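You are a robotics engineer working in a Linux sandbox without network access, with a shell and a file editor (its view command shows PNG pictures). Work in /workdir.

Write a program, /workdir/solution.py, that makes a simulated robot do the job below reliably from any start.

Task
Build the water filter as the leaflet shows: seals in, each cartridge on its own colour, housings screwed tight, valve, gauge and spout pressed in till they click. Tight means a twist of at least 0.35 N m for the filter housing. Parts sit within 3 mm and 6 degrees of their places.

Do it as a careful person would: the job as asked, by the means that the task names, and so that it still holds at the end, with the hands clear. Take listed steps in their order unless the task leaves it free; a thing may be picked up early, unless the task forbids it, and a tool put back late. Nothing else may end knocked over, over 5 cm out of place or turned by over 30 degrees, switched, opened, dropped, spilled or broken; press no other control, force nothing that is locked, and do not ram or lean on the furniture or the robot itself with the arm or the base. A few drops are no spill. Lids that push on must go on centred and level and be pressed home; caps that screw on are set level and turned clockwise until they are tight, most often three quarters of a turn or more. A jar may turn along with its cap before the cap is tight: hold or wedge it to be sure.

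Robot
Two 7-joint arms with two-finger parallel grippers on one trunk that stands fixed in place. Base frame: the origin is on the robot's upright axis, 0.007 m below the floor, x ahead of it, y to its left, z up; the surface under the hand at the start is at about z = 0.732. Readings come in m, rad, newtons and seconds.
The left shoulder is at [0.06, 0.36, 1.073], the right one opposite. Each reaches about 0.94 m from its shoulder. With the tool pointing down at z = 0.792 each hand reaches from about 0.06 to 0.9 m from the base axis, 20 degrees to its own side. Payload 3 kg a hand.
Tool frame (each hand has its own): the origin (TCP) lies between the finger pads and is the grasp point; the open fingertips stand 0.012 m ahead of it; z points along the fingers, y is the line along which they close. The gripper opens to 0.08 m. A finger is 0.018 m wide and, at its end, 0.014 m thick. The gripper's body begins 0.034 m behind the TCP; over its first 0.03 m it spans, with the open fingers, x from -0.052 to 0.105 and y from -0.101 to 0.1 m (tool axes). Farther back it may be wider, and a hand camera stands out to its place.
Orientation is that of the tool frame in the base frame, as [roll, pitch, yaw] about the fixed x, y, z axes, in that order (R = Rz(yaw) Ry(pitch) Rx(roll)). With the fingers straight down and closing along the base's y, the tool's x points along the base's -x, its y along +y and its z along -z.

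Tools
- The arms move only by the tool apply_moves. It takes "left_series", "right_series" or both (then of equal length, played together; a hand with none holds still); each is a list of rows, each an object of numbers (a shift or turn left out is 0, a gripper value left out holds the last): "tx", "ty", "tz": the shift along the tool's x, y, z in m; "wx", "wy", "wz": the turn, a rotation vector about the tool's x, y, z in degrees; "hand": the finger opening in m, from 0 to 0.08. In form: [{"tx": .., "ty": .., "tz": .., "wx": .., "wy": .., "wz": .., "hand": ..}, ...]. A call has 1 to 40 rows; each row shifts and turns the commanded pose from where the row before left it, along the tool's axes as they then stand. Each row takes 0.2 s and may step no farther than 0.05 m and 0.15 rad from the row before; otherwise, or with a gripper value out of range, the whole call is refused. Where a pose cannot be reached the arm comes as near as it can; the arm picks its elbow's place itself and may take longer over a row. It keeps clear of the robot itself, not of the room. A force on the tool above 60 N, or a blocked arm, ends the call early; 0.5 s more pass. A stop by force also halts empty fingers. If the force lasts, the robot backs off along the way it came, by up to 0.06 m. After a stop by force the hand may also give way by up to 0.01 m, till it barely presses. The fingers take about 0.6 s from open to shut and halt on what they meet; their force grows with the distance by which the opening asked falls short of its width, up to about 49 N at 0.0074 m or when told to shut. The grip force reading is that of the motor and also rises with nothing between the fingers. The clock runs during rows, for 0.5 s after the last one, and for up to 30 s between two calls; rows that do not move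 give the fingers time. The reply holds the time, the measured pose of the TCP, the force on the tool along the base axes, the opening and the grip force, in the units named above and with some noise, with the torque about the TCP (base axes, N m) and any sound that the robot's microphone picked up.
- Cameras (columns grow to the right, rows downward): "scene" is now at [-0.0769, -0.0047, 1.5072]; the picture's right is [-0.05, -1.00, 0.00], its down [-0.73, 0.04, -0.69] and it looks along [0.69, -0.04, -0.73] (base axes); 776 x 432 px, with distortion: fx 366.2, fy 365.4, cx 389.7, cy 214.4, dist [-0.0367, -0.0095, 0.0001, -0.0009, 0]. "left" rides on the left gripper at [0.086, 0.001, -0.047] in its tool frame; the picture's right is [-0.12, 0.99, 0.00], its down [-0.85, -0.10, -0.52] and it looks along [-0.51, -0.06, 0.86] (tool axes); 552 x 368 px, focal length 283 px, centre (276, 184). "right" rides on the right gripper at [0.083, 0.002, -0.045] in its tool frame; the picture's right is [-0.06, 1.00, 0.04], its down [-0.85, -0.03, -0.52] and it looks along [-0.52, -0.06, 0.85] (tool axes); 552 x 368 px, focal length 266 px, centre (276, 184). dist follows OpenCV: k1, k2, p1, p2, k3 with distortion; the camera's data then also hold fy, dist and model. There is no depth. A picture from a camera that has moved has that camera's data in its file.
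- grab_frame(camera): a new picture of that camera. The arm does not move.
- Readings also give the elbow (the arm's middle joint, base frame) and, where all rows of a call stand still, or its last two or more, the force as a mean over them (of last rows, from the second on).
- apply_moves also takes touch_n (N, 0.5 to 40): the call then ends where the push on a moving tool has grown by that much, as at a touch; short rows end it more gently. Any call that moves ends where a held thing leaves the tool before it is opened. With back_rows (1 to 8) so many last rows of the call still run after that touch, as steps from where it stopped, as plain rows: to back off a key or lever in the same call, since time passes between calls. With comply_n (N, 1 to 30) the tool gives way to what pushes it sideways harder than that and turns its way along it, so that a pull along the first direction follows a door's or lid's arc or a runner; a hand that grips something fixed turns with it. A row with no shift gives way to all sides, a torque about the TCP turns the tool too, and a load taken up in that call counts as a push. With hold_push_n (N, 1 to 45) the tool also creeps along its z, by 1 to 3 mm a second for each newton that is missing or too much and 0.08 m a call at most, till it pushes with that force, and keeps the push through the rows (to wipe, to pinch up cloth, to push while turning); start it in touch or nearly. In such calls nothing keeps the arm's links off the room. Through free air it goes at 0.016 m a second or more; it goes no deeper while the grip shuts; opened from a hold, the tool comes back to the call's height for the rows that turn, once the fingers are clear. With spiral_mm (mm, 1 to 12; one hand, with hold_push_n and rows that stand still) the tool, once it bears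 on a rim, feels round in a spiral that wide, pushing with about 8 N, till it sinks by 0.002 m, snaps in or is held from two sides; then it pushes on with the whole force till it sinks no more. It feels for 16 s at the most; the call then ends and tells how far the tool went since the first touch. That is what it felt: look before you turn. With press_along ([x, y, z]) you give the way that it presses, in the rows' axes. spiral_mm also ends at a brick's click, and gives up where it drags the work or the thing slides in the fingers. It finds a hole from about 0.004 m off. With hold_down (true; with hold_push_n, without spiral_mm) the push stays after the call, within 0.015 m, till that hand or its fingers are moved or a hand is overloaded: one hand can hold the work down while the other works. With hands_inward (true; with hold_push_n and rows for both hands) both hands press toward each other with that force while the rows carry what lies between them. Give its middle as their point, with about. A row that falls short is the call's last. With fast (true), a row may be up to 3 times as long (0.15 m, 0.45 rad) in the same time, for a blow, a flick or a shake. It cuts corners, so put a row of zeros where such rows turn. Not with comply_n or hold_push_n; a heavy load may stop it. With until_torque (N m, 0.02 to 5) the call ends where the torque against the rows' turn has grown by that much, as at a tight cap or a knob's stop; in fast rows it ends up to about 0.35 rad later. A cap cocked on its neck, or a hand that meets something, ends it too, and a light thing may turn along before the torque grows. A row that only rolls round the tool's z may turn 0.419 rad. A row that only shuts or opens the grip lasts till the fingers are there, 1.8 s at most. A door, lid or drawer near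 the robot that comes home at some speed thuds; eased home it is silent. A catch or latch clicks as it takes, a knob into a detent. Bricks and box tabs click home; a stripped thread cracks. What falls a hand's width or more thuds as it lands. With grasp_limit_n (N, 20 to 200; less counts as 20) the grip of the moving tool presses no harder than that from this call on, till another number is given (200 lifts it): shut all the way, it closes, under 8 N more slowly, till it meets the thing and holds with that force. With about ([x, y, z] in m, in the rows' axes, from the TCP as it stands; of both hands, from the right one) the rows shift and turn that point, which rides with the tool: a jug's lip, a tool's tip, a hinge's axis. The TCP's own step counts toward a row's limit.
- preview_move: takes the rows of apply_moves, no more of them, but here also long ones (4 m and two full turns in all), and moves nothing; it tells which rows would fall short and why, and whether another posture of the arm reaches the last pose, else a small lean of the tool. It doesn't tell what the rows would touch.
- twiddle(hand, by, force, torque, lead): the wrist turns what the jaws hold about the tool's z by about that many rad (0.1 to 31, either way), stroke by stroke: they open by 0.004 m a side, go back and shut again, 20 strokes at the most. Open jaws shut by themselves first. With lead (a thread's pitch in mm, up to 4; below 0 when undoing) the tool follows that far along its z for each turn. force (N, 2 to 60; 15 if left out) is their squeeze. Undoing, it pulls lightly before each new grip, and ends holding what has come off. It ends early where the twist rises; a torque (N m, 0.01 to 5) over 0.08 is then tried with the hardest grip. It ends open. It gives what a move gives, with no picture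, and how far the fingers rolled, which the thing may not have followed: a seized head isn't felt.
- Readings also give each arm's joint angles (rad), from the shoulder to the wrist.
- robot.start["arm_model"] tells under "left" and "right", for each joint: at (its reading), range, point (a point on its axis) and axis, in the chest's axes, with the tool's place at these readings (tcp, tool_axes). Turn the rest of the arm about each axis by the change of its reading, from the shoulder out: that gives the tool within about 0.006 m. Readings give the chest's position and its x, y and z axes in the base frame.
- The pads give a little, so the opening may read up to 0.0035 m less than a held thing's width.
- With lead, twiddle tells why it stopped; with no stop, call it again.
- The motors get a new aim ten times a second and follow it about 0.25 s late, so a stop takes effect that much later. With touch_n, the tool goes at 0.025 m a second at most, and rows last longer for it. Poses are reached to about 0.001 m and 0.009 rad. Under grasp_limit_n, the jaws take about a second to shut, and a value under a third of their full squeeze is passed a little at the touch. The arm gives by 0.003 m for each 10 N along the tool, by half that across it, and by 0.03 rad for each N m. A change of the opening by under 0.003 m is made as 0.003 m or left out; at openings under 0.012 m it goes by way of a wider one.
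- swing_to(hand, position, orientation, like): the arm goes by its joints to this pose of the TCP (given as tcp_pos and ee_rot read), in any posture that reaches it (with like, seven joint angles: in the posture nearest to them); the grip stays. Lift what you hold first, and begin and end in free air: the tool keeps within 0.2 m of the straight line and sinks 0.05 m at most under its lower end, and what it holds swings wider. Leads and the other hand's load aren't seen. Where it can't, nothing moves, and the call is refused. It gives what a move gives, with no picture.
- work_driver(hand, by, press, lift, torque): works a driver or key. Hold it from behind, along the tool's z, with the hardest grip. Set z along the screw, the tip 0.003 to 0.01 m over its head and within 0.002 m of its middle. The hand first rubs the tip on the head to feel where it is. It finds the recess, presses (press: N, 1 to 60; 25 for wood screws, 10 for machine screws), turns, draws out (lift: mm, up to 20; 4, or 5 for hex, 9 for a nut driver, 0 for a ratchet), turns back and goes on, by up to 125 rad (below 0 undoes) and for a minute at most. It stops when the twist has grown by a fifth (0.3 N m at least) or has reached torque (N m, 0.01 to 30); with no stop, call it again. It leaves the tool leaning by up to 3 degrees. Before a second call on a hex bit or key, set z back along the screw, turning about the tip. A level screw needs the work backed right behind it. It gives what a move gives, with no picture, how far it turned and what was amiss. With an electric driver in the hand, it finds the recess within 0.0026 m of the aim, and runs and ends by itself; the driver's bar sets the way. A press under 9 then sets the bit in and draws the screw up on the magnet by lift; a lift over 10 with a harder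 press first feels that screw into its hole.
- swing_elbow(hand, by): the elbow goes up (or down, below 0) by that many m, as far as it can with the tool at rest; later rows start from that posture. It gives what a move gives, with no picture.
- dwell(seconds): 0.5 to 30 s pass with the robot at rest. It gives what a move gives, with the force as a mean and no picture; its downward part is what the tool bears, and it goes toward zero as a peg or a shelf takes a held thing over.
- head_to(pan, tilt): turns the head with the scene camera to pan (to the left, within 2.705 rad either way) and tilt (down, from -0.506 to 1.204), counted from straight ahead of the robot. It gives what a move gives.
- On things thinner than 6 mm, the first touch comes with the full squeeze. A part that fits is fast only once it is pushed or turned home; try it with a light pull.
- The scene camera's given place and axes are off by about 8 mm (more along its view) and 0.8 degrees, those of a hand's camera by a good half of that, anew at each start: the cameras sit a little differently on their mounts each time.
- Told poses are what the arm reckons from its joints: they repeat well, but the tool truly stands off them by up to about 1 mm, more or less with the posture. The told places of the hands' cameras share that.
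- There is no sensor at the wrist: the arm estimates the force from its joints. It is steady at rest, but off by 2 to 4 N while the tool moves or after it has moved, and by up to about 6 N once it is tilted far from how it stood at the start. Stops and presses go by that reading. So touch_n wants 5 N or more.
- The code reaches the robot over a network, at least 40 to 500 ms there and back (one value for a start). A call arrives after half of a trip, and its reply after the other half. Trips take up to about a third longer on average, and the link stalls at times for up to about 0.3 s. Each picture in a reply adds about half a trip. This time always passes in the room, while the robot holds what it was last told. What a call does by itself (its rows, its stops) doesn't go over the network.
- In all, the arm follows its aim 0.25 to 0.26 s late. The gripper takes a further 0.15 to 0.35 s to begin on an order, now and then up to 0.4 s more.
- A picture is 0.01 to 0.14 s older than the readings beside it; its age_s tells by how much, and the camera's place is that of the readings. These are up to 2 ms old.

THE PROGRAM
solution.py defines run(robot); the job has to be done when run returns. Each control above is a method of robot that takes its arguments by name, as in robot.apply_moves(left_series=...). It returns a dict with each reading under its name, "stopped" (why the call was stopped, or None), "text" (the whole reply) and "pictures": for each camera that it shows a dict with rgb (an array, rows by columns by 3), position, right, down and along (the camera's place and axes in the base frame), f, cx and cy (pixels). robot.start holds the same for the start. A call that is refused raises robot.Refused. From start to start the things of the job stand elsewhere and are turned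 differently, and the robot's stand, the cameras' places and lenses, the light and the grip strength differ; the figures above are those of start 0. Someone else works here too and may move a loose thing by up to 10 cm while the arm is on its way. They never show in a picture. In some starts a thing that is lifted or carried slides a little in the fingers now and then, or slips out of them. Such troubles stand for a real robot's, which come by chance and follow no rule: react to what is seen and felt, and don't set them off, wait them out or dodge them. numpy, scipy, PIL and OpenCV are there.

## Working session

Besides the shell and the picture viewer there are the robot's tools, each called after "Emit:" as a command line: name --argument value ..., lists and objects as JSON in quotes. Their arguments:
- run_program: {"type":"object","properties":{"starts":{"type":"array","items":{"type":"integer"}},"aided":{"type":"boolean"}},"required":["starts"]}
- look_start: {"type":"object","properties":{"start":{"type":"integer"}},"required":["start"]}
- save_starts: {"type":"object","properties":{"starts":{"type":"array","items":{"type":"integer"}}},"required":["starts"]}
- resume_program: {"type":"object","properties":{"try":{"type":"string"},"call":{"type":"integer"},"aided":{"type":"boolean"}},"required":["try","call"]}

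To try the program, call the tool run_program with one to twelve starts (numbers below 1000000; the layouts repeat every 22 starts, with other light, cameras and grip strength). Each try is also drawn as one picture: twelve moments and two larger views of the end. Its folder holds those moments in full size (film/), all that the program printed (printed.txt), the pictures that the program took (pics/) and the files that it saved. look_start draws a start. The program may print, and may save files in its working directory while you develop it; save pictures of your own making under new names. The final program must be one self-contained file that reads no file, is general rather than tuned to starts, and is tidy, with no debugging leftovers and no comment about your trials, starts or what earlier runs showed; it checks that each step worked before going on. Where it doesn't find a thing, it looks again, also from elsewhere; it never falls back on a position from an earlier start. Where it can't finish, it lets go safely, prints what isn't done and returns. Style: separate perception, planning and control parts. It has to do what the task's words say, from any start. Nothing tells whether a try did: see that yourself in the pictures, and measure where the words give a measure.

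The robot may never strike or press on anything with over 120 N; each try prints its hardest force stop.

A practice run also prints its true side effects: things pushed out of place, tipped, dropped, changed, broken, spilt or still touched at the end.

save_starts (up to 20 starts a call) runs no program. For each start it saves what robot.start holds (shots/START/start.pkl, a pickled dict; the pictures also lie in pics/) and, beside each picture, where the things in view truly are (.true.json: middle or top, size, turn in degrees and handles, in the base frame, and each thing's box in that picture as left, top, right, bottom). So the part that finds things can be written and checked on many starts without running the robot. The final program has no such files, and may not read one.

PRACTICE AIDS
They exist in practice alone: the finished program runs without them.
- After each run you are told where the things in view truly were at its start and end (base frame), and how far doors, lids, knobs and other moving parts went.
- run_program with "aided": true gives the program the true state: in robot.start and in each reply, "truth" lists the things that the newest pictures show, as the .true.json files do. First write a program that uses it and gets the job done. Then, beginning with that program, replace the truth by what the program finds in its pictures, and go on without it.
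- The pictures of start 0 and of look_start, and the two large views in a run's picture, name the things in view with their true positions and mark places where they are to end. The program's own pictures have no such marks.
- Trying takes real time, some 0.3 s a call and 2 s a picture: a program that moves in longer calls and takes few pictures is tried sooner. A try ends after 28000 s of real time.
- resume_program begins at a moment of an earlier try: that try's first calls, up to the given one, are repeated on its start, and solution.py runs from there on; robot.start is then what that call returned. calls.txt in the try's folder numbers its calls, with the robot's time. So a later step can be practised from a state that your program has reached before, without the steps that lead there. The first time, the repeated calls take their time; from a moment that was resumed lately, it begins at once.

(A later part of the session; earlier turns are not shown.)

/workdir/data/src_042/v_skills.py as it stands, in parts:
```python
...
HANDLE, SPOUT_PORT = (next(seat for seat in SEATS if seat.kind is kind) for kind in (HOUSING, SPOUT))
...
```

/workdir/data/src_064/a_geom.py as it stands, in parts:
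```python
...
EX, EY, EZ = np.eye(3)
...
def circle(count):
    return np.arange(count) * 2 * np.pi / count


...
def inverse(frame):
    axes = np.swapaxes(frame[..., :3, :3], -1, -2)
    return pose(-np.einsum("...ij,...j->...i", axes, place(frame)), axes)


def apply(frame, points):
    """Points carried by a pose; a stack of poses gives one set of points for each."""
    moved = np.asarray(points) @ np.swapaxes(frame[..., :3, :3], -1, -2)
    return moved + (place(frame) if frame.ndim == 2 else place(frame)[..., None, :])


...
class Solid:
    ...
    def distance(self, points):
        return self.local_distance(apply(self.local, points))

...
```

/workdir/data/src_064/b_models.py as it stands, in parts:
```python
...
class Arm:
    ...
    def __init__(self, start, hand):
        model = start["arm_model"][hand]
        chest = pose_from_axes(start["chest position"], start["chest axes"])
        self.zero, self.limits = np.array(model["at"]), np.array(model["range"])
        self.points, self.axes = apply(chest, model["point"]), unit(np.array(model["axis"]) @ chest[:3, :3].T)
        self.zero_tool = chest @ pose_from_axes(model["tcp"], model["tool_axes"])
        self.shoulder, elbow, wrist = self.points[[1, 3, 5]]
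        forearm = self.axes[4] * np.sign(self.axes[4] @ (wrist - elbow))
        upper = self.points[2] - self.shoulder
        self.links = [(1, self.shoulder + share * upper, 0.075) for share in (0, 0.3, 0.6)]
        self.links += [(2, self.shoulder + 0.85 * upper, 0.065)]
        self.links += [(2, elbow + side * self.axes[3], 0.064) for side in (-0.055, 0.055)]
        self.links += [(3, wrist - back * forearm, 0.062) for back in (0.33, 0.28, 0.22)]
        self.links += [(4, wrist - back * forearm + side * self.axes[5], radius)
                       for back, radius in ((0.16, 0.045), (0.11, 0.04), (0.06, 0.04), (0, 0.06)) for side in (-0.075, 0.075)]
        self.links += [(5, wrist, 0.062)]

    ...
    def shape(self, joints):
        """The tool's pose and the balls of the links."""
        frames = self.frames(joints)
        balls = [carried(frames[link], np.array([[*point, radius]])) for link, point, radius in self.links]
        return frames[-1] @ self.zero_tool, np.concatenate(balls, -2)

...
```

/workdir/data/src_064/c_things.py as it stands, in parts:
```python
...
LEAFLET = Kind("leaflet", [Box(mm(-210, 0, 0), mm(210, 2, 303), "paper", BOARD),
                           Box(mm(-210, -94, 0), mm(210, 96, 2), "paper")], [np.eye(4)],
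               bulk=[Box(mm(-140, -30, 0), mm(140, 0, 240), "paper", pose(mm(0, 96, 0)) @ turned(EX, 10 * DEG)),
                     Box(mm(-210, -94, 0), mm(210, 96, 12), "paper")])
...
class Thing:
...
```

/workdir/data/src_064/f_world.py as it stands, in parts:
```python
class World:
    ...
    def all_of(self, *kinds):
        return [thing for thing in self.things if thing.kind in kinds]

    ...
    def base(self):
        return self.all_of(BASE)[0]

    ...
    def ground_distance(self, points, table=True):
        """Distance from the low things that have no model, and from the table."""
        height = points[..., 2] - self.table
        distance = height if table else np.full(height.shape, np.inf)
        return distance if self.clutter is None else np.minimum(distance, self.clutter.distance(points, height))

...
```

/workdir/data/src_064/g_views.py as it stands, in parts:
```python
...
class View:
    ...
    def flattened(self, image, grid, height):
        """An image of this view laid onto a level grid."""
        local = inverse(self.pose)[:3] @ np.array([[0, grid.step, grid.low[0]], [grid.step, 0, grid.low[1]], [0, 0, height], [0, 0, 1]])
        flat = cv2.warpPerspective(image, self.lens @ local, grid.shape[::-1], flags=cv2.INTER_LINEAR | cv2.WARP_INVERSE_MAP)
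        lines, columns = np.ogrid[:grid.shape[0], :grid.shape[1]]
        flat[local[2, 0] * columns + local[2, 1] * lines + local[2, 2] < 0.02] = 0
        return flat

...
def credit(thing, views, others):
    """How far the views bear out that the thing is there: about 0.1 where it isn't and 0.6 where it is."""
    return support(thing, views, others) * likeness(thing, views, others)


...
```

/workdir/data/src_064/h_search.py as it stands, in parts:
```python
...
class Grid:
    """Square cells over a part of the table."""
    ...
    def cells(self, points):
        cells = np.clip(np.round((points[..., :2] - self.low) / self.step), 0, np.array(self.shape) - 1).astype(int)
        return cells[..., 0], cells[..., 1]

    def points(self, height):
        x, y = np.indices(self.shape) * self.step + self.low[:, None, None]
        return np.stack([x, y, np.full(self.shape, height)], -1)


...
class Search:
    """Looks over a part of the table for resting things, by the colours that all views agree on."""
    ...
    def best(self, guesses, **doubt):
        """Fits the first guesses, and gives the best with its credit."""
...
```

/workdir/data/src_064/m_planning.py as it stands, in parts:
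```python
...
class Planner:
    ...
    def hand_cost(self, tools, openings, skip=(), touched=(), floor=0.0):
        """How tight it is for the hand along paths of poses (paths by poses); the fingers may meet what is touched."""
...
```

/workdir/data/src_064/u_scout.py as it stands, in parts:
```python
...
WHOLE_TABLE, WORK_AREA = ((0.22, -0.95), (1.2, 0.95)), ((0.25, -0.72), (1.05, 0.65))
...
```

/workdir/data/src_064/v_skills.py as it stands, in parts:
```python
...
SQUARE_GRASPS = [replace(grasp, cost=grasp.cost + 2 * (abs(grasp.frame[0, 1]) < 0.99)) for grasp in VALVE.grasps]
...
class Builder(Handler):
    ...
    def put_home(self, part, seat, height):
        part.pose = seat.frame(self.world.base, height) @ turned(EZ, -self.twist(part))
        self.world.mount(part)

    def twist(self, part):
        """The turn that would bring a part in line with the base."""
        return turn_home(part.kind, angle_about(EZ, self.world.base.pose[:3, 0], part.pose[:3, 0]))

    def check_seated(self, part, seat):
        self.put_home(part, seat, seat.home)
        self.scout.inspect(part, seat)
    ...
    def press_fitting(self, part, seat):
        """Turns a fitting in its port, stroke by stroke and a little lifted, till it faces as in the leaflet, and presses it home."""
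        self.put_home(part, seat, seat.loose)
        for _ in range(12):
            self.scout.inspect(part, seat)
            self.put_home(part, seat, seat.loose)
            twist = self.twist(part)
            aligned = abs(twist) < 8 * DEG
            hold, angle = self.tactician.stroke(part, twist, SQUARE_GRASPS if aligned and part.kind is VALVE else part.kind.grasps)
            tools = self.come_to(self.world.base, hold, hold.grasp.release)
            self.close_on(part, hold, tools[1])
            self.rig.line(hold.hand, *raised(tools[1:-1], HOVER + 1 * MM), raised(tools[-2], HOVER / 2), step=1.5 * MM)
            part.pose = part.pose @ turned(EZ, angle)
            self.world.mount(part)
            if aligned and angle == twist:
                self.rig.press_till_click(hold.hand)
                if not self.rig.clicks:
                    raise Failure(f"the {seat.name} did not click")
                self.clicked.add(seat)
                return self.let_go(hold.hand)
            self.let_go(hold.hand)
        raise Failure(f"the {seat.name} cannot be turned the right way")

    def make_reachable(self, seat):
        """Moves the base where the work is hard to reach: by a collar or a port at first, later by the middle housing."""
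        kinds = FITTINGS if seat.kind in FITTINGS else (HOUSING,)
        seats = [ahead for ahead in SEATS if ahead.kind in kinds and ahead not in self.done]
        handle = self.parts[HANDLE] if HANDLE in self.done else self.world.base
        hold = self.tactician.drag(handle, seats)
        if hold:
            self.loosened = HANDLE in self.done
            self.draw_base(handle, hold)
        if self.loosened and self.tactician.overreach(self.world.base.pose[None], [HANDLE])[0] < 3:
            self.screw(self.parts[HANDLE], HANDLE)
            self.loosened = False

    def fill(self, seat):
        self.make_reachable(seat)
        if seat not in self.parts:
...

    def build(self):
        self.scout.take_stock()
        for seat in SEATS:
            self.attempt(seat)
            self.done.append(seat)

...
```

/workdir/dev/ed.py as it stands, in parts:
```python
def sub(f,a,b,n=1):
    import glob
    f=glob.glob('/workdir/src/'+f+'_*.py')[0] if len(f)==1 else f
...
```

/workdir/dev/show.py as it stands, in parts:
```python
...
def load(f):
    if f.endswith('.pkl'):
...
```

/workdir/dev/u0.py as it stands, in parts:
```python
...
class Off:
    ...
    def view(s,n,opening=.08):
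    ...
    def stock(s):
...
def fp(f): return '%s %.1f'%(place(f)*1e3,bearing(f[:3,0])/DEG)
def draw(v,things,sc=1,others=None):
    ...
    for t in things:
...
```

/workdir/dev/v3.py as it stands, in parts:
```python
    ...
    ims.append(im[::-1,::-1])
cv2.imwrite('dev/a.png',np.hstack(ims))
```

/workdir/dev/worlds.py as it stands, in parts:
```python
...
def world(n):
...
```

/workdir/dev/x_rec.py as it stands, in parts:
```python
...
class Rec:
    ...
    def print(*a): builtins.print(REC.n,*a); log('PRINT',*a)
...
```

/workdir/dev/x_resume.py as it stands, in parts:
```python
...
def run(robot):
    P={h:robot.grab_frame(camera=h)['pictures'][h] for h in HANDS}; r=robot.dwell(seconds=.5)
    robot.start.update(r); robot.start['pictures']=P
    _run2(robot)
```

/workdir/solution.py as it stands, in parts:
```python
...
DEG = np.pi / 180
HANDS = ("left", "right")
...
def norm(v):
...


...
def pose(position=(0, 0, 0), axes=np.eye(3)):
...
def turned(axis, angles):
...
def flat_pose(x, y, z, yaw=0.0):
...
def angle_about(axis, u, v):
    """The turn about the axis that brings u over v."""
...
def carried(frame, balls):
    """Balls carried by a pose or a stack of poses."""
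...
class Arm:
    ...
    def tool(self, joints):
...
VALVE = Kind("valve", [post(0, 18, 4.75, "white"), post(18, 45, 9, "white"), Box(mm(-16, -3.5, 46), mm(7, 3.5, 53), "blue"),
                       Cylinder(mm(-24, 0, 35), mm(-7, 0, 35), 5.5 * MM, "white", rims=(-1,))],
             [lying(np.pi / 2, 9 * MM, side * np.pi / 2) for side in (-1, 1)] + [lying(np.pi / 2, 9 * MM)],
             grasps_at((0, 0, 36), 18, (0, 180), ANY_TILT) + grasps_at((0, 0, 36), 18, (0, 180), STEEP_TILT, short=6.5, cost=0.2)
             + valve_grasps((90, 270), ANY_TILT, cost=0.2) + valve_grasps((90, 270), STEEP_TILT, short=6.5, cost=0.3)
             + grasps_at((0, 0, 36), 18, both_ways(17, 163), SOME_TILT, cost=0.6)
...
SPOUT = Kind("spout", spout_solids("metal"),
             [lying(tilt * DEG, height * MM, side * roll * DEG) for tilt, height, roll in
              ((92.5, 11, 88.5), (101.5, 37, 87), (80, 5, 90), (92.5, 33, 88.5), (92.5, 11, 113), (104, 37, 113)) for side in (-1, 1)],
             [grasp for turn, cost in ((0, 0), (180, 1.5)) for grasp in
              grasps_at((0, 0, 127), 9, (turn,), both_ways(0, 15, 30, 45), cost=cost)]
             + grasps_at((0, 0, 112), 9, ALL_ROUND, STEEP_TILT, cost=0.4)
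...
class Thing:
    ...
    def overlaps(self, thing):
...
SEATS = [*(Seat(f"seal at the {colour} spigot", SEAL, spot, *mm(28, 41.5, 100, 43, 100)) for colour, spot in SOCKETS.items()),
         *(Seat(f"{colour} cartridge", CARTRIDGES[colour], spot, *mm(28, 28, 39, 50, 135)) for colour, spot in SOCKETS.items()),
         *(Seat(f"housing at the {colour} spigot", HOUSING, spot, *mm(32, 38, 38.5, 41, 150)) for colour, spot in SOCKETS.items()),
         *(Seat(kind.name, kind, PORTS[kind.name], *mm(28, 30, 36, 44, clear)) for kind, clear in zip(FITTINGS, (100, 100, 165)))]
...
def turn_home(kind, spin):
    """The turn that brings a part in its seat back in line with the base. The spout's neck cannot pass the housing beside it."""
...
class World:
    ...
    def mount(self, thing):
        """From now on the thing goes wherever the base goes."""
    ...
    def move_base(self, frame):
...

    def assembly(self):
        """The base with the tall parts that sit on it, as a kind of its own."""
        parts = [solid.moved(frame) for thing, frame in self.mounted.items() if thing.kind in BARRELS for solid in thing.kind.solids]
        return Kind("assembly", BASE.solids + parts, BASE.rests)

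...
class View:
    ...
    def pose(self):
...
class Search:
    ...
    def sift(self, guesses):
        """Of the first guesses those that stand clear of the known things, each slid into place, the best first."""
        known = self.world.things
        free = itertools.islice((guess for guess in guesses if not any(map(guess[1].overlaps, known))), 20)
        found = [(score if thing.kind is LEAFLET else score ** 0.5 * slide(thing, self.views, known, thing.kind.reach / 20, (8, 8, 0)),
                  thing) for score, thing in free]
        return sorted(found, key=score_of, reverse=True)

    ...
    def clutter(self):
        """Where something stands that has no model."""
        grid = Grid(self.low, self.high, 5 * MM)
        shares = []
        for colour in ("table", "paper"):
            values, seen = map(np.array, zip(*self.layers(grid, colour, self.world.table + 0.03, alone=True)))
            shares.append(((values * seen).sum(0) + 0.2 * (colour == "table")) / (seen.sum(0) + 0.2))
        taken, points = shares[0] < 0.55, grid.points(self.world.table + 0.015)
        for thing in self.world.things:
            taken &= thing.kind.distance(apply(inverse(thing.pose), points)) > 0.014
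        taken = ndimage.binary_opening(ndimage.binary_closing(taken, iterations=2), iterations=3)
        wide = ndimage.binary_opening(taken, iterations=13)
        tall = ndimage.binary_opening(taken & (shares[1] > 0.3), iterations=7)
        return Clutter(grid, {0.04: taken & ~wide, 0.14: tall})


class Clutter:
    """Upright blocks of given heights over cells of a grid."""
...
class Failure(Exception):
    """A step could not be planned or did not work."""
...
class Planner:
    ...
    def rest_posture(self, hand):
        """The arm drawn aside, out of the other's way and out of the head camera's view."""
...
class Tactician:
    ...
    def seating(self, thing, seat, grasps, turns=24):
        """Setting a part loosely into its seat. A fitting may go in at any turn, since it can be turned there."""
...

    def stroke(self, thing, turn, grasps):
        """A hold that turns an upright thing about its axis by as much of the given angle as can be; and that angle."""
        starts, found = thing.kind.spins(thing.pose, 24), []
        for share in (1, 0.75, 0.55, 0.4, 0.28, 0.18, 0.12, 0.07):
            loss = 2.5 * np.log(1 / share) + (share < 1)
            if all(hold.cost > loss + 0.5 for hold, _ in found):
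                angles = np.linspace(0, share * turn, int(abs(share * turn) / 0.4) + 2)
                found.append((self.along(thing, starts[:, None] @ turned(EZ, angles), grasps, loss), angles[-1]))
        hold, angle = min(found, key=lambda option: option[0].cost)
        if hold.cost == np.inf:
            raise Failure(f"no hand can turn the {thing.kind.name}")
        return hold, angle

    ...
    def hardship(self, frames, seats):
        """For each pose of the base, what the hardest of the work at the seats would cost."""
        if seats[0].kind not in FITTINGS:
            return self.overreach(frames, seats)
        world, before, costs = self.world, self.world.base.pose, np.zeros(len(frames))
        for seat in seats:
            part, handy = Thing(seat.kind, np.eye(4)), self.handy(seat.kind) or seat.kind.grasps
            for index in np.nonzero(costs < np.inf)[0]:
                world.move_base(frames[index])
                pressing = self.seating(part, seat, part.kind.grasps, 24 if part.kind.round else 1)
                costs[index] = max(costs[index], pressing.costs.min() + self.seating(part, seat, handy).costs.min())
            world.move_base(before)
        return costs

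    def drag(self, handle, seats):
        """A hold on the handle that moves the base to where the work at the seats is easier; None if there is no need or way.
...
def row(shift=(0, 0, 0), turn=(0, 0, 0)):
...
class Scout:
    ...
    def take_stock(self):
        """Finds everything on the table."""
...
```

View /workdir/runs/069_start261/film.png

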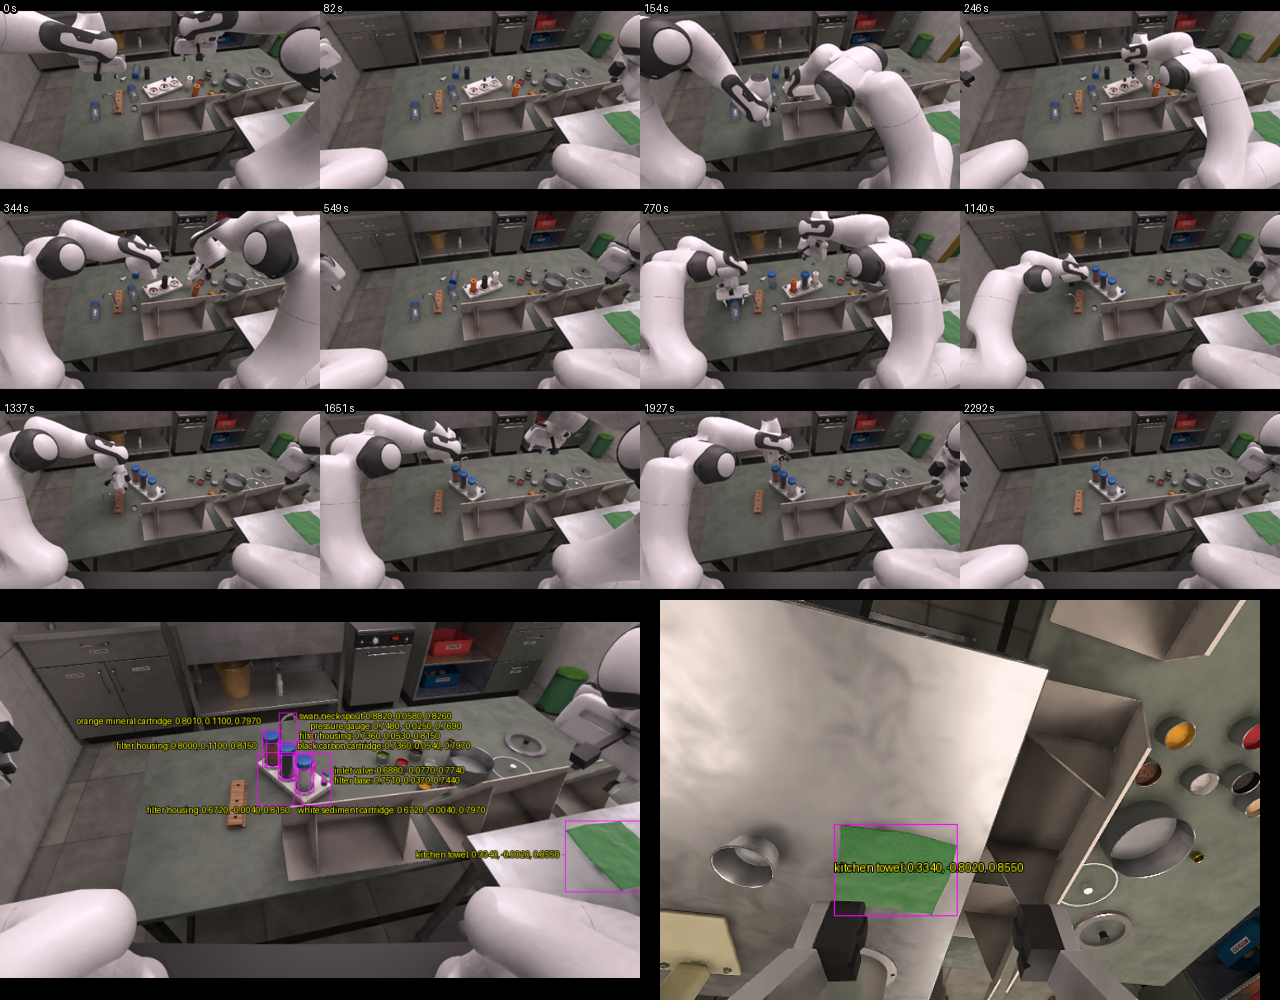

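```bash
cd /workdir && python - <<'E'
import json,glob,os,numpy as np
names=set()
for s in sorted(os.listdir('shots'),key=lambda x:(int(x)%22,int(x))):
    T=[]
    for f in glob.glob(f'shots/{s}/pics/*.true.json'):
        d=json.load(open(f))
        items=d if isinstance(d,list) else d.get('things',d)
        for t in items:
            if not any(u['name']==t['name'] and u['centre']==t['centre'] for u in T): T.append(t)
    names|={t['name'] for t in T}
    out=[]
    for t in T:
        if any(k in t['name'].lower() for k in ('leaflet','sheet','towel','side','page','instr','base')):
            out.append('%s %s %s'%(t['name'][:14],np.round(t['centre'],2),t.get('yaw')))
    print(int(s)%22,s,' | '.join(out))
print(names)
E
ls runs | grep -E "^06[3-9]" | tr '\n' ' '; ls /tmp/off_*; sed -n 225,300p src/c_things.py
```

```text
0 0 filter base [0.55 0.11 0.76] 156.0
0 22 filter base [0.55 0.11 0.76] 156.0
0 44 filter base [0.55 0.11 0.76] 156.0
1 1 filter base [0.54 0.08 0.74] 6.0
2 2 filter base [0.57 0.21 0.76] -119.0
3 3 filter base [ 0.52 -0.2   0.76] 174.0
4 4 filter base [ 0.66 -0.16  0.76] -89.0
5 5 filter base [0.56 0.06 0.76] -170.0
6 6 filter base [ 0.63 -0.11  0.74] -108.0
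7 7 filter base [ 0.71 -0.17  0.75] 78.0 | leaflet [ 0.4  -0.14  0.86] 93.0
7 29 filter base [ 0.71 -0.17  0.75] 78.0 | leaflet [ 0.4  -0.14  0.86] 93.0
7 51 filter base [ 0.71 -0.17  0.75] 78.0
7 227 filter base [ 0.71 -0.17  0.75] 78.0 | leaflet [ 0.4  -0.14  0.86] 93.0
8 8 filter base [ 0.72 -0.17  0.76] 88.0 | leaflet [ 0.42 -0.18  0.86] 95.0
8 228 filter base [ 0.72 -0.17  0.76] 88.0 | leaflet [ 0.42 -0.18  0.86] 95.0
9 9 filter base [ 0.72 -0.17  0.76] 97.0 | leaflet [ 0.39 -0.16  0.86] 90.0
9 31 filter base [ 0.72 -0.17  0.76] 97.0 | leaflet [ 0.39 -0.16  0.86] 90.0
10 10 filter base [0.59 0.01 0.74] -14.0
10 252 filter base [0.59 0.01 0.74] -14.0
11 11 filter base [0.53 0.08 0.74] -12.0
12 12 filter base [ 0.45 -0.04  0.76] -93.0
13 13 filter base [ 0.79 -0.05  0.76] 121.0 | leaflet [ 0.54 -0.25  0.87] 106.0
13 35 filter base [ 0.79 -0.05  0.76] 121.0 | leaflet [ 0.54 -0.25  0.87] 106.0
13 57 filter base [ 0.79 -0.05  0.76] 121.0 | leaflet [ 0.54 -0.24  0.87] 106.0
13 277 filter base [ 0.79 -0.05  0.76] 121.0 | leaflet [ 0.54 -0.24  0.87] 106.0
14 14 filter base [ 0.5  -0.02  0.76] -55.0
15 15 filter base [0.54 0.06 0.75] 18.0
16 16 filter base [ 0.78 -0.29  0.74] 3.0
17 17 filter base [0.68 0.19 0.75] -84.0
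18 18 filter base [0.48 0.16 0.74] -17.0
19 19 filter base [ 0.76 -0.08  0.74] 118.0 | leaflet [ 0.46 -0.15  0.85] 99.0
19 41 filter base [ 0.76 -0.08  0.74] 118.0 | leaflet [ 0.46 -0.15  0.85] 99.0
19 261 filter base [ 0.76 -0.08  0.74] 118.0 | leaflet [ 0.46 -0.15  0.85] 99.0
20 20 filter base [ 0.88 -0.16  0.75] -77.0
20 42 filter base [ 0.88 -0.16  0.75] -77.0 | leaflet [ 0.34 -0.23  0.86] 95.0
20 64 filter base [ 0.88 -0.16  0.75] -77.0 | leaflet [ 0.34 -0.23  0.86] 95.0
20 240 filter base [ 0.88 -0.16  0.75] -77.0
21 21 filter base [0.43 0.06 0.75] 79.0
{'filter housing', 'dried ginger cup', 'orange mineral cartridge', 'pressure gauge', 'inlet valve', 'filter base', 'leaflet', 'chilli cup', 'fittings block', 'mustard seed cup', 'cardamom cup', 'black carbon cartridge', 'seal rest', 'white sediment cartridge', 'red seal', 'swan neck spout', 'turmeric cup'}
063_start249 063_start250 063_start251 063_start252 063_start253 063_start254 063_start255 063_start256 065_start223 065_start226 065_start230 065_start231 065_start235 065_start237 065_start238 065_start252 066_start252 067_start252 068_start241 068_start242 068_start243 068_start244 068_start245 068_start246 068_start247 068_start248 069_start257 069_start259 069_start260 069_start261 069_start262 069_start271 069_start277 069_start280 /tmp/off_054_start227.pkl
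/tmp/off_054_start228.pkl
/tmp/off_054_start240.pkl
/tmp/off_063_start252.pkl
/tmp/off_069_start261.pkl
/tmp/off_069_start277.pkl
             + grasps_at((0, 0, 112), 9, ALL_ROUND, STEEP_TILT, cost=0.4)
             + grasps_at((0, 0, 36), 18, ALL_ROUND, STEEP_TILT, short=7, cost=0.4) + bend_grasps(),
             gleams=[spout_solids("white", 0.48, y) for y in both_ways(2.7)])
BLOCK = Kind("block", [Box(mm(-22, -100, 4), mm(22, 100, 22), "wood"), Box(mm(-30, -100, 0), mm(30, 100, 4), "wood")], [np.eye(4)])
SPOUT_IN_BLOCK = turned(EZ, circle(2)) @ pose(mm(-1, 70, 6.5)) @ turned(EY, 3 * DEG)
REST = Kind("rest", [Box(mm(-125, -12.5, 0), mm(125, 12.5, 14), "wood")], [np.eye(4)])
BOARD = pose(mm(0, -96, 1)) @ turned(EX, -29.5 * DEG)
LEAFLET = Kind("leaflet", [Box(mm(-210, 0, 0), mm(210, 2, 303), "paper", BOARD),
                           Box(mm(-210, -94, 0), mm(210, 96, 2), "paper")], [np.eye(4)],
               bulk=[Box(mm(-140, -30, 0), mm(140, 0, 240), "paper", pose(mm(0, 96, 0)) @ turned(EX, 10 * DEG)),
                     Box(mm(-210, -94, 0), mm(210, 96, 12), "paper")])
UNSEEN = Kind("space not yet seen", [Box((0.22, -0.9, 0), (1.4, 0.9, 0.29), "clear")], [np.eye(4)])


@dataclass(eq=False)
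class Thing:
    kind: Kind
    pose: np.ndarray

    @property
    def middle(self):
        return apply(self.pose, self.kind.middle)

    @property
    def looks(self):
        """The solids that show. Of chrome that lies flat, only the gleam along its top does."""
        up = self.pose[2, 1]
        return self.kind.gleams[int(up > 0)] if self.kind.gleams and abs(up) > 0.8 else self.kind.solids

    def overlaps(self, thing):
        if thing.kind is self.kind and norm(thing.middle - self.middle) < 0.65 * self.kind.reach:
            return True
        balls = carried(inverse(thing.pose) @ self.pose, self.kind.balls)
        return np.mean(thing.kind.distance(balls[:, :3]) < np.maximum(balls[:, 3] - 8 * MM, 0.5 * MM)) > 0.12


@dataclass(eq=False)
class Seat:
    """Where a part belongs on the base.

    The heights are those of its foot: at the end, at rest by itself, surely inside, at the entry, and clear of everything.
    """
    name: str
    kind: Kind
    spot: np.ndarray
    home: float
    loose: float
    inside: float
    mouth: float
    clear: float

    def frame(self, base, height):
        return base.pose @ pose(self.spot + height * EZ)

    def distance(self, base, thing):
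        """How far a thing's middle is from this seat's axis."""
        return norm((thing.middle - place(self.frame(base, 0)))[:2])

    def holds(self, base, part, leeway=1.0):
        """Tells whether a part stands upright in this seat, at whatever depth."""
        miss = inverse(self.frame(base, 0)) @ part.pose
        return norm(miss[:2, 3]) < 3.2 * MM * leeway and angle_between(miss[:3, 2], EZ) < 6 * DEG * leeway


BARRELS, FITTINGS = (HOUSING, *CARTRIDGES.values()), (VALVE, GAUGE, SPOUT)
SEATS = [*(Seat(f"seal at the {colour} spigot", SEAL, spot, *mm(28, 41.5, 100, 43, 100)) for colour, spot in SOCKETS.items()),
         *(Seat(f"{colour} cartridge", CARTRIDGES[colour], spot, *mm(28, 28, 39, 50, 135)) for colour, spot in SOCKETS.items()),
         *(Seat(f"housing at the {colour} spigot", HOUSING, spot, *mm(32, 38, 38.5, 41, 150)) for colour, spot in SOCKETS.items()),
         *(Seat(kind.name, kind, PORTS[kind.name], *mm(28, 30, 36, 44, clear)) for kind, clear in zip(FITTINGS, (100, 100, 165)))]
HANDLE, SPOUT_PORT = (next(seat for seat in SEATS if seat.kind is kind) for kind in (HOUSING, SPOUT))


def turn_home(kind, spin):
    """The turn that brings a part in its seat back in line with the base. The spout's neck cannot pass the housing beside it."""
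    limit = bearing(SOCKETS["orange"] - PORTS["spout"]) if kind is SPOUT else np.pi
    return (limit - spin) % (2 * np.pi) - limit
```

Emit:
save_starts --starts '[249,250,251,255,262,271,280]'

```text
shots/249: start.pkl, pics/000_scene.true.json, pics/000_right.true.json, pics/000_left.true.json
shots/250: start.pkl, pics/000_scene.true.json, pics/000_right.true.json, pics/000_left.true.json
shots/251: start.pkl, pics/000_scene.true.json, pics/000_right.true.json, pics/000_left.true.json
shots/255: start.pkl, pics/000_scene.true.json, pics/000_right.true.json, pics/000_left.true.json
shots/262: start.pkl, pics/000_scene.true.json, pics/000_right.true.json, pics/000_left.true.json
shots/271: start.pkl, pics/000_scene.true.json, pics/000_right.true.json, pics/000_left.true.json
shots/280: start.pkl, pics/000_scene.true.json, pics/000_right.true.json, pics/000_left.true.json
```

```bash
cd /workdir && cat > dev/w2.py <<'E'
exec(open('/workdir/dev/u0.py').read())
import time
for run in sys.argv[1:]:
    t0=time.time(); o=Off(run); o.stock(); w=o.w; L=w.all_of(LEAFLET)
    print(run,int(run[-3:])%22,round(w.table,3),[fp(t.pose) for t in L],'rel',fp(inverse(L[0].pose)@L[-1].pose),'base',fp(inverse(L[0].pose)@w.base.pose),round(time.time()-t0),flush=True)
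E
(OMP_NUM_THREADS=1 timeout 280 python dev/w2.py 063_start249 063_start251 069_start262 > /tmp/w2a.txt 2>&1 &
OMP_NUM_THREADS=1 timeout 280 python dev/w2.py 069_start280 063_start255 054_start227 054_start228 054_start240 063_start252 069_start261 069_start277 > /tmp/w2b.txt 2>&1 ; wait); cat /tmp/w2a.txt /tmp/w2b.txt
```

```text
063_start249 7 0.73 ['[ 395.867 -144.924  730.178] 93.4', '[ 400.026 -717.006  730.178] 94.9'] rel [-571.327   29.677   -0.001] 1.5 base [ -42.075 -307.373   -0.012] -15.4 72
063_start251 9 0.732 ['[ 388.647 -159.512  731.919] 90.2', '[ 388.837 -720.976  731.919] 92.7'] rel [-561.461    1.809    0.036] 2.5 base [ -12.789 -325.905   -0.023] 7.0 55
069_start262 20 0.725 ['[ 343.868 -227.684  724.908] 94.5', '[ 399.078 -781.413  724.908] 92.1'] rel [-556.36   -11.26     0.006] -2.4 base [  23.299 -537.584   -0.049] -171.9 54
069_start280 16 0.718 ['[ 353.382 -192.509  718.064] 92.0', '[ 370.946 -742.384  718.064] 92.0'] rel [-550.153    1.657    0.016] 0.0 base [-114.834 -428.072   -0.024] -89.3 58
063_start255 13 0.734 ['[ 541.546 -245.01   733.703] 106.3', '[ 634.372 -677.461  733.703] 105.1'] rel [-441.119   32.33     0.026] -1.2 base [ 116.696 -291.252   -0.013] 14.8 73
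054_start227 7 0.729 ['[ 395.874 -144.548  729.388] 93.5', '[ 401.148 -717.654  729.388] 95.2'] rel [-572.373   29.437   -0.016] 1.7 base [ -42.182 -307.364   -0.015] -15.3 0
054_start228 8 0.732 ['[ 420.38  -178.035  731.637] 94.8', '[ 425.915 -700.914  731.637] 88.7'] rel [-521.492   38.462    0.008] -6.1 base [ -17.818 -300.05    -0.053] -6.9 0
054_start240 20 0.725 ['[ 344.409 -228.411  724.684] 94.4', '[ 399.595 -781.959  724.684] 92.3'] rel [-556.144  -12.81    -0.027] -2.1 base [  24.849 -537.327   -0.034] -172.0 0
063_start252 10 0.717 ['[1000.41    85.391  716.632] -88.5', '[1001.814  585.686  716.632] -88.7'] rel [-500.082   14.631    0.007] -0.2 base [  62.634 -415.144   -0.016] 74.7 0
069_start261 19 0.72 ['[ 464.748 -153.234  720.012] 99.1', '[ 560.829 -631.273  720.012] 103.3'] rel [-487.233  -18.879   -0.029] 4.1 base [  26.251 -300.651   -0.032] 19.1 0
069_start277 13 0.734 ['[ 541.593 -245.153  733.946] 106.5', '[ 286.336 -628.573  733.946] -164.9'] rel [-295.431  353.395    0.054] 88.6 base [ 116.458 -291.555   -0.04 ] 14.7 0
```

```bash
cd /workdir && cat > dev/w3.py <<'E'
exec(open('/workdir/dev/u0.py').read())
ims=[]
for run in sys.argv[1:]:
    o=Off(run); o.stock(); w=o.w; V=[o.view(n) for n in list(o.P)[:10]]
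    g=Grid((-.1,-1.1),(.9,.2),.004); P=g.points(w.table)
    im=np.zeros(g.shape+(3,),np.uint8)
    for v in [V[i] for i in (7,8,9,6,5)]:
        f=v.flattened(np.clip(v.rgb/v.camera.grey*80,1,255).astype(np.uint8),g,w.table+.135); m=f.max(-1)>0; im[m]=f[m][...,::-1]
    p=o.b.rig.robot.start['pictures']['scene']; Q=P+.135*EZ-p['position']; z=Q@p['along']
    u,v=(Q@p['right']/z*p['f']+p['cx']).astype(np.float32),(Q@p['down']/z*p['f']+p['cy']).astype(np.float32)
    f=cv2.remap(p['rgb'][...,::-1].copy(),u,v,cv2.INTER_LINEAR); m=im.max(-1)==0; im[m]=f[m]
    for h,c in ((.1,(0,0,255)),):
        m=(w.ground_distance(P+h*EZ,False)<=0).astype(np.uint8); im[cv2.morphologyEx(m,cv2.MORPH_GRADIENT,np.ones((2,2)))>0]=c
    for t in w.all_of(LEAFLET):
        m=(t.kind.distance(apply(inverse(t.pose),P+.005*EZ))<=0).astype(np.uint8); im[cv2.morphologyEx(m,cv2.MORPH_GRADIENT,np.ones((2,2)))>0]=(0,255,0)
    for x in np.arange(0,.9,.2):
        for y in np.arange(-1,.2,.2):
            i,j=g.cells(np.array([x,y])); cv2.circle(im,(int(j),int(i)),4 if abs(x)+abs(y)<.01 else 1,(255,0,255),-1)
    im=im[::-1,::-1].copy(); cv2.putText(im,str(int(run[-3:])%22),(5,20),0,.7,(0,255,255),2); ims.append(im)
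while len(ims)%4: ims.append(ims[0]*0)
cv2.imwrite('dev/a.png',np.vstack([np.hstack(ims[i:i+4]) for i in range(0,len(ims),4)]))
E
OMP_NUM_THREADS=1 python dev/w3.py 063_start249 054_start228 063_start251 063_start255 069_start277 069_start280 069_start261 069_start262; grep -n "class Box" -A45 src/b_models.py | head -80
```

```text
(no output)
```

View /workdir/dev/a.png

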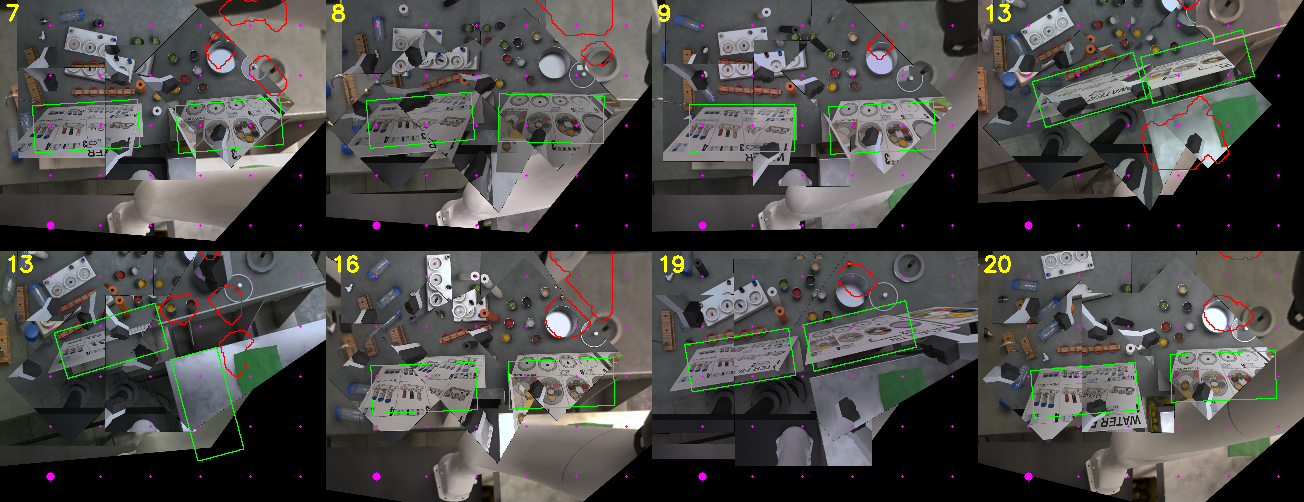

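```bash
cd /workdir && cat dev/ed.py && grep -n "overlaps" src/*.py && cat > /tmp/e1.py <<'E'
exec(open('/workdir/dev/ed.py').read())
sub('c','''    def overlaps(self, thing):
        if thing.kind is self.kind and norm(thing.middle - self.middle) < 0.65 * self.kind.reach:
            return True
        balls = carried(inverse(thing.pose) @ self.pose, self.kind.balls)
''','''    def rules_out(self, thing):
        """Tells whether two things cannot both be there: they overlap, or they are leaflets that don't stand in a row."""
        frame = inverse(thing.pose) @ self.pose
        if thing.kind is self.kind and norm(thing.middle - self.middle) < 0.65 * self.kind.reach:
            return True
        if thing.kind is self.kind is LEAFLET and (abs(frame[1, 3]) > 0.15 or frame[0, 0] < np.cos(25 * DEG)):
            return True
        balls = carried(frame, self.kind.balls)
''')
import re,glob
for f in glob.glob('/workdir/src/*.py'):
    s=open(f).read(); open(f,'w').write(s.replace('.overlaps','.rules_out'))
sub('h','''        """Where something stands that has no model."""
''','''        """Where something stands that has no model. Behind the row of leaflets little can be seen, so all counts as taken there."""
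''')
sub('h','''        return Clutter(grid, {0.04: taken & ~wide, 0.14: tall})
''','''        unseen = np.zeros(grid.shape, bool)
        for leaflet in self.world.all_of(LEAFLET):
            aside, behind, _ = np.moveaxis(apply(inverse(leaflet.pose), points), -1, 0)
            unseen |= (behind > 0.03) & (aside < 0.12)
        return Clutter(grid, {0.04: taken & ~wide, 0.14: tall, 0.18: unseen})
''')
sub('n','''    def stroke(self, thing, turn, grasps):
        """A hold that turns an upright thing about its axis by as much of the given angle as can be; and that angle."""
''','''    def best_stroke(self, thing, turn, grasps):
        """The hold that best turns an upright thing about its axis, by as much of the given angle as can be; and that angle."""
''')
sub('n','''        hold, angle = min(found, key=lambda option: option[0].cost)
        if hold.cost == np.inf:
''','''        return min(found, key=lambda option: option[0].cost)

    def stroke(self, thing, turn, grasps):
        hold, angle = self.best_stroke(thing, turn, grasps)
        if hold.cost == np.inf:
''')
sub('n','''                costs[index] = max(costs[index], pressing.costs.min() + self.seating(part, seat, handy).costs.min())
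            world.move_base(before)
        return costs
''','''                costs[index] = max(costs[index], pressing.costs.min() + self.readying(part, seat, handy))
            world.move_base(before)
        return costs

    def readying(self, part, seat, grasps):
        """What it costs to make a fitting ready to be pressed: to set it in or, if it stands in its port, to turn it."""
        for standing in self.world.mounted:
            if standing.kind is seat.kind:
                return self.best_stroke(standing, self.world.twist(standing), seat.kind.grasps)[0].cost / 2
        return self.seating(part, seat, grasps).costs.min()
''')
sub('v','''    def twist(self, part):
        """The turn that would bring a part in line with the base."""
        return turn_home(part.kind, angle_about(EZ, self.world.base.pose[:3, 0], part.pose[:3, 0]))

''','')
sub('f','''    def assembly(self):
''','''    def twist(self, part):
        """The turn that would bring a part in line with the base."""
        return turn_home(part.kind, angle_about(EZ, self.base.pose[:3, 0], part.pose[:3, 0]))

    def assembly(self):
''')
f='/workdir/src/v_skills.py'; s=open(f).read(); open(f,'w').write(s.replace('self.twist(','self.world.twist('))
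sub('v','''            hold, angle = self.tactician.stroke(part, twist, SQUARE_GRASPS if aligned and part.kind is VALVE else part.kind.grasps)
''','''            hold, angle = self.tactician.best_stroke(part, twist, SQUARE_GRASPS if aligned and part.kind is VALVE else part.kind.grasps)
            if hold.cost == np.inf:
                if self.make_reachable(seat):
                    continue
                break
''')
sub('v','''        """Moves the base where the work is hard to reach: by a collar or a port at first, later by the middle housing."""
''','''        """Moves the base where the work is hard to reach, by a collar, a port or the middle housing; tells whether it did."""
''')
sub('v','''            self.loosened = False

    def fill''','''            self.loosened = False
        return hold is not None

    def fill''')
sub('v','''    def build(self):
        self.scout.take_stock()
''','''    def look_round(self):
        for _ in range(3):
            try:
                return self.scout.take_stock()
            except Failure as failure:
                print(f"looking round: {failure}")
        raise Failure("the things on the table could not be made out")

    def build(self):
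        self.look_round()
''')
E
python /tmp/e1.py && python dev/build.py && python -c "import runpy; runpy.run_path('solution.py')" && python dev/lint.py | tail -1
cat > dev/w4.py <<'E'
exec(open('/workdir/dev/u0.py').read())
import time
o=Off('069_start261'); o.stock(); w=o.w; b=o.b; T=b.tactician; P=b.planner
for i in range(11): o.seat(i)
b.done=list(SEATS[:11])
for h in HANDS:
    l=b.rig.limbs[h]; l.joints=P.rest_posture(h); l.tool=l.arm.tool(l.joints)
home=flat_pose(.751,.037,w.table,42*DEG); w.move_base(home)
seat=SEATS[11]; sp=o.seat(11,True)
for spin in (-100,-98,-96,-94,-92,30,170):
    w.move_base(home); sp.pose=seat.frame(w.base,seat.loose)@turned(EZ,spin*DEG); w.mount(sp)
    h,a=T.best_stroke(sp,w.twist(sp),SPOUT.grasps); print(spin,h.cost,a/DEG,flush=True)
    if h.cost==np.inf and spin in (-96,30,170):
        t0=time.time(); d=T.drag(b.parts[HANDLE],[seat]); print(' drag',time.time()-t0,d and d.cost,flush=True)
        if d:
            w.move_base(d.tools[-2]@inverse(d.tools[1])@home); h,a=T.best_stroke(sp,w.twist(sp),SPOUT.grasps); print(' ->',fp(w.base.pose),h.hand,h.cost,a/DEG,flush=True)
E
rm /tmp/off_069_start277.pkl
(OMP_NUM_THREADS=1 timeout 200 python dev/w2.py 069_start277 > /tmp/w2a.txt 2>&1 & OMP_NUM_THREADS=1 timeout 200 python dev/w4.py; wait); cat /tmp/w2a.txt
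```

```text
def sub(f,a,b,n=1):
    import glob
    f=glob.glob('/workdir/src/'+f+'_*.py')[0] if len(f)==1 else f
    s=open(f).read(); assert s.count(a)>=1,(f,a); assert n==0 or s.count(a)==n,(f,a,s.count(a)); open(f,'w').write(s.replace(a,b))
def cut(f,a,b,new):
    """replaces from the start of a up to the start of b"""
    import glob
    f=glob.glob('/workdir/src/'+f+'_*.py')[0] if len(f)==1 else f
    s=open(f).read(); assert s.count(a)==1,(f,a,s.count(a)); i=s.index(a); j=s.index(b,i+1) if b else len(s); open(f,'w').write(s[:i]+new+s[j:])
src/c_things.py:254:    def overlaps(self, thing):
src/h_search.py:129:        free = itertools.islice((guess for guess in guesses if not any(map(guess[1].overlaps, known))), 20)
src/h_search.py:141:            if not any(map(thing.overlaps, known)):
src/h_search.py:185:            if thing.kind.lowest(lifted.pose) > self.world.table and not any(map(lifted.overlaps, known)):
src/u_scout.py:203:            return 0.0 if any(map(base.overlaps, leaflets)) else credit(base, views, world.things), base.pose
3013 lines
[]
-100 9.906027549454027 6.999999999999999
-98 10.487560432477402 6.860000000000001
-96 inf 96.0
 drag 50.48558568954468 None
-94 inf 94.0
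-92 inf 92.0
30 inf -29.99999999999999
 drag 46.23041033744812 None
170 inf 189.99999999999997
 drag 66.53345084190369 None
069_start277 13 0.734 ['[ 541.593 -245.153  733.946] 106.5'] rel [0. 0. 0.] -0.0 base [ 116.458 -291.555   -0.04 ] 14.7 79
```

```bash
cd /workdir && cat > dev/w5.py <<'E'
exec(open('/workdir/dev/w4.py').read().split('for spin in')[0])
sp.pose=seat.frame(w.base,seat.loose)@turned(EZ,-96*DEG); w.mount(sp)
H=T.hardship
def h2(fr,se):
    c=H(fr,se)
    for f,x in zip(fr,c): print('   ',fp(f),round(x,1))
    return c
T.hardship=h2
A=T.along
def a2(thing,ways,grasps,extra=0.0,moving=()):
    h=A(thing,ways,grasps,extra,moving)
    if moving:
        print('along',h.cost,np.min(extra),A(thing,ways,grasps,0.0,moving).cost,flush=True)
        tools=(ways[:, None] @ np.array([grasp.frame for grasp in grasps])[:, None]).reshape(-1, *ways.shape[1:])
        op=np.tile([grasp.release for grasp in grasps], len(ways))
        print(P.hand_cost(tools[:,:1],op,(thing,)).min(),P.hand_cost(tools[:,1:],op,(thing,*moving)).min()); sys.exit()
    return h
T.along=a2
T.drag(b.parts[HANDLE],[seat])
E
cat > dev/w6.py <<'E'
exec(open('/workdir/dev/u0.py').read())
o=Off('069_start277'); o.stock(); w=o.w
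V=[o.view(n) for n in list(o.P)[:16]]
L=w.all_of(LEAFLET)[0]
for VV in (V[:10],V):
  s=Search(VV,w,*WHOLE_TABLE)
  for x in (-.45,-.5,-.55,-.6,.45,.5,.55):
    tr,t=s.best([(1,Thing(LEAFLET,L.pose@pose(x*EX)))]); print(x,round(tr,3),t and fp(t.pose),flush=True)
  t=Thing(LEAFLET,flat_pose(.6344,-.6775,w.table,105.1*DEG)); print('true',credit(t,VV,w.things))
ims=[draw(v,[t],1,w.things+[t]) for v in V[5:9]]
cv2.imwrite('dev/a.png',np.vstack([np.hstack(ims[:2]),np.hstack(ims[2:])]))
E
(OMP_NUM_THREADS=1 timeout 100 python dev/w6.py > /tmp/w2a.txt 2>&1 & OMP_NUM_THREADS=1 timeout 100 python dev/w5.py; wait); cat /tmp/w2a.txt
```

```text
    [751.     37.    720.012] 42.0 inf
    [726.124  52.793 720.012] -72.7 inf
    [766.937 -21.761 720.012] 147.8 inf
    [759.642  64.081 720.012] 152.3 inf
    [751.003 -11.724 720.012] 120.7 inf
    [770.305 -36.305 720.012] 145.0 inf
    [753.364  62.812 720.012] 164.5 inf
    [749.908  66.446 720.012] 165.8 inf
    [700.153  22.857 720.012] -63.2 inf
    [730.923  39.014 720.012] -74.1 inf
    [757.863  28.926 720.012] 123.0 inf
    [759.096 -37.615 720.012] 106.7 inf
    [746.151  47.467 720.012] 148.3 inf
    [757.788  47.383 720.012] 119.4 inf
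    [727.575  47.807 720.012] -103.7 inf
    [727.523  29.651 720.012] -50.1 inf
    [732.953  22.765 720.012] -59.4 inf
    [ 800.436 -176.296  720.012] -178.7 inf
    [743.287  56.816 720.012] -134.5 inf
    [714.698 -40.903 720.012] -72.6 inf
    [ 737.858 -121.55   720.012] -66.0 inf
along inf inf 0.49012755719766204
0.0 0.0
-0.45 0.13 [ 658.269 -670.457  733.93 ] 104.9
-0.5 0.07 [ 671.721 -722.614  733.928] 106.5
-0.55 0.067 [ 695.288 -773.892  733.927] 101.7
-0.6 0.076 [ 699.73  -824.702  733.925] 105.0
0.45 0.009 [424.59  186.284 733.962] 105.5
0.5 0.006 [383.062 249.961 733.964] 112.4
0.55 0.005 [372.262 278.51  733.966] 109.6
true 0.23031365844447085
-0.45 0.134 [ 658.192 -670.469  733.93 ] 104.9
-0.5 0.076 [ 670.893 -722.386  733.928] 106.0
-0.55 0.069 [ 691.969 -770.046  733.927] 102.3
-0.6 0.074 [ 699.696 -824.473  733.925] 105.0
0.45 0.008 [424.16  187.128 733.962] 105.6
0.5 0.005 [387.389 240.267 733.964] 112.0
0.55 0.005 [372.233 278.703 733.966] 109.6
true 0.2457386152737765
```

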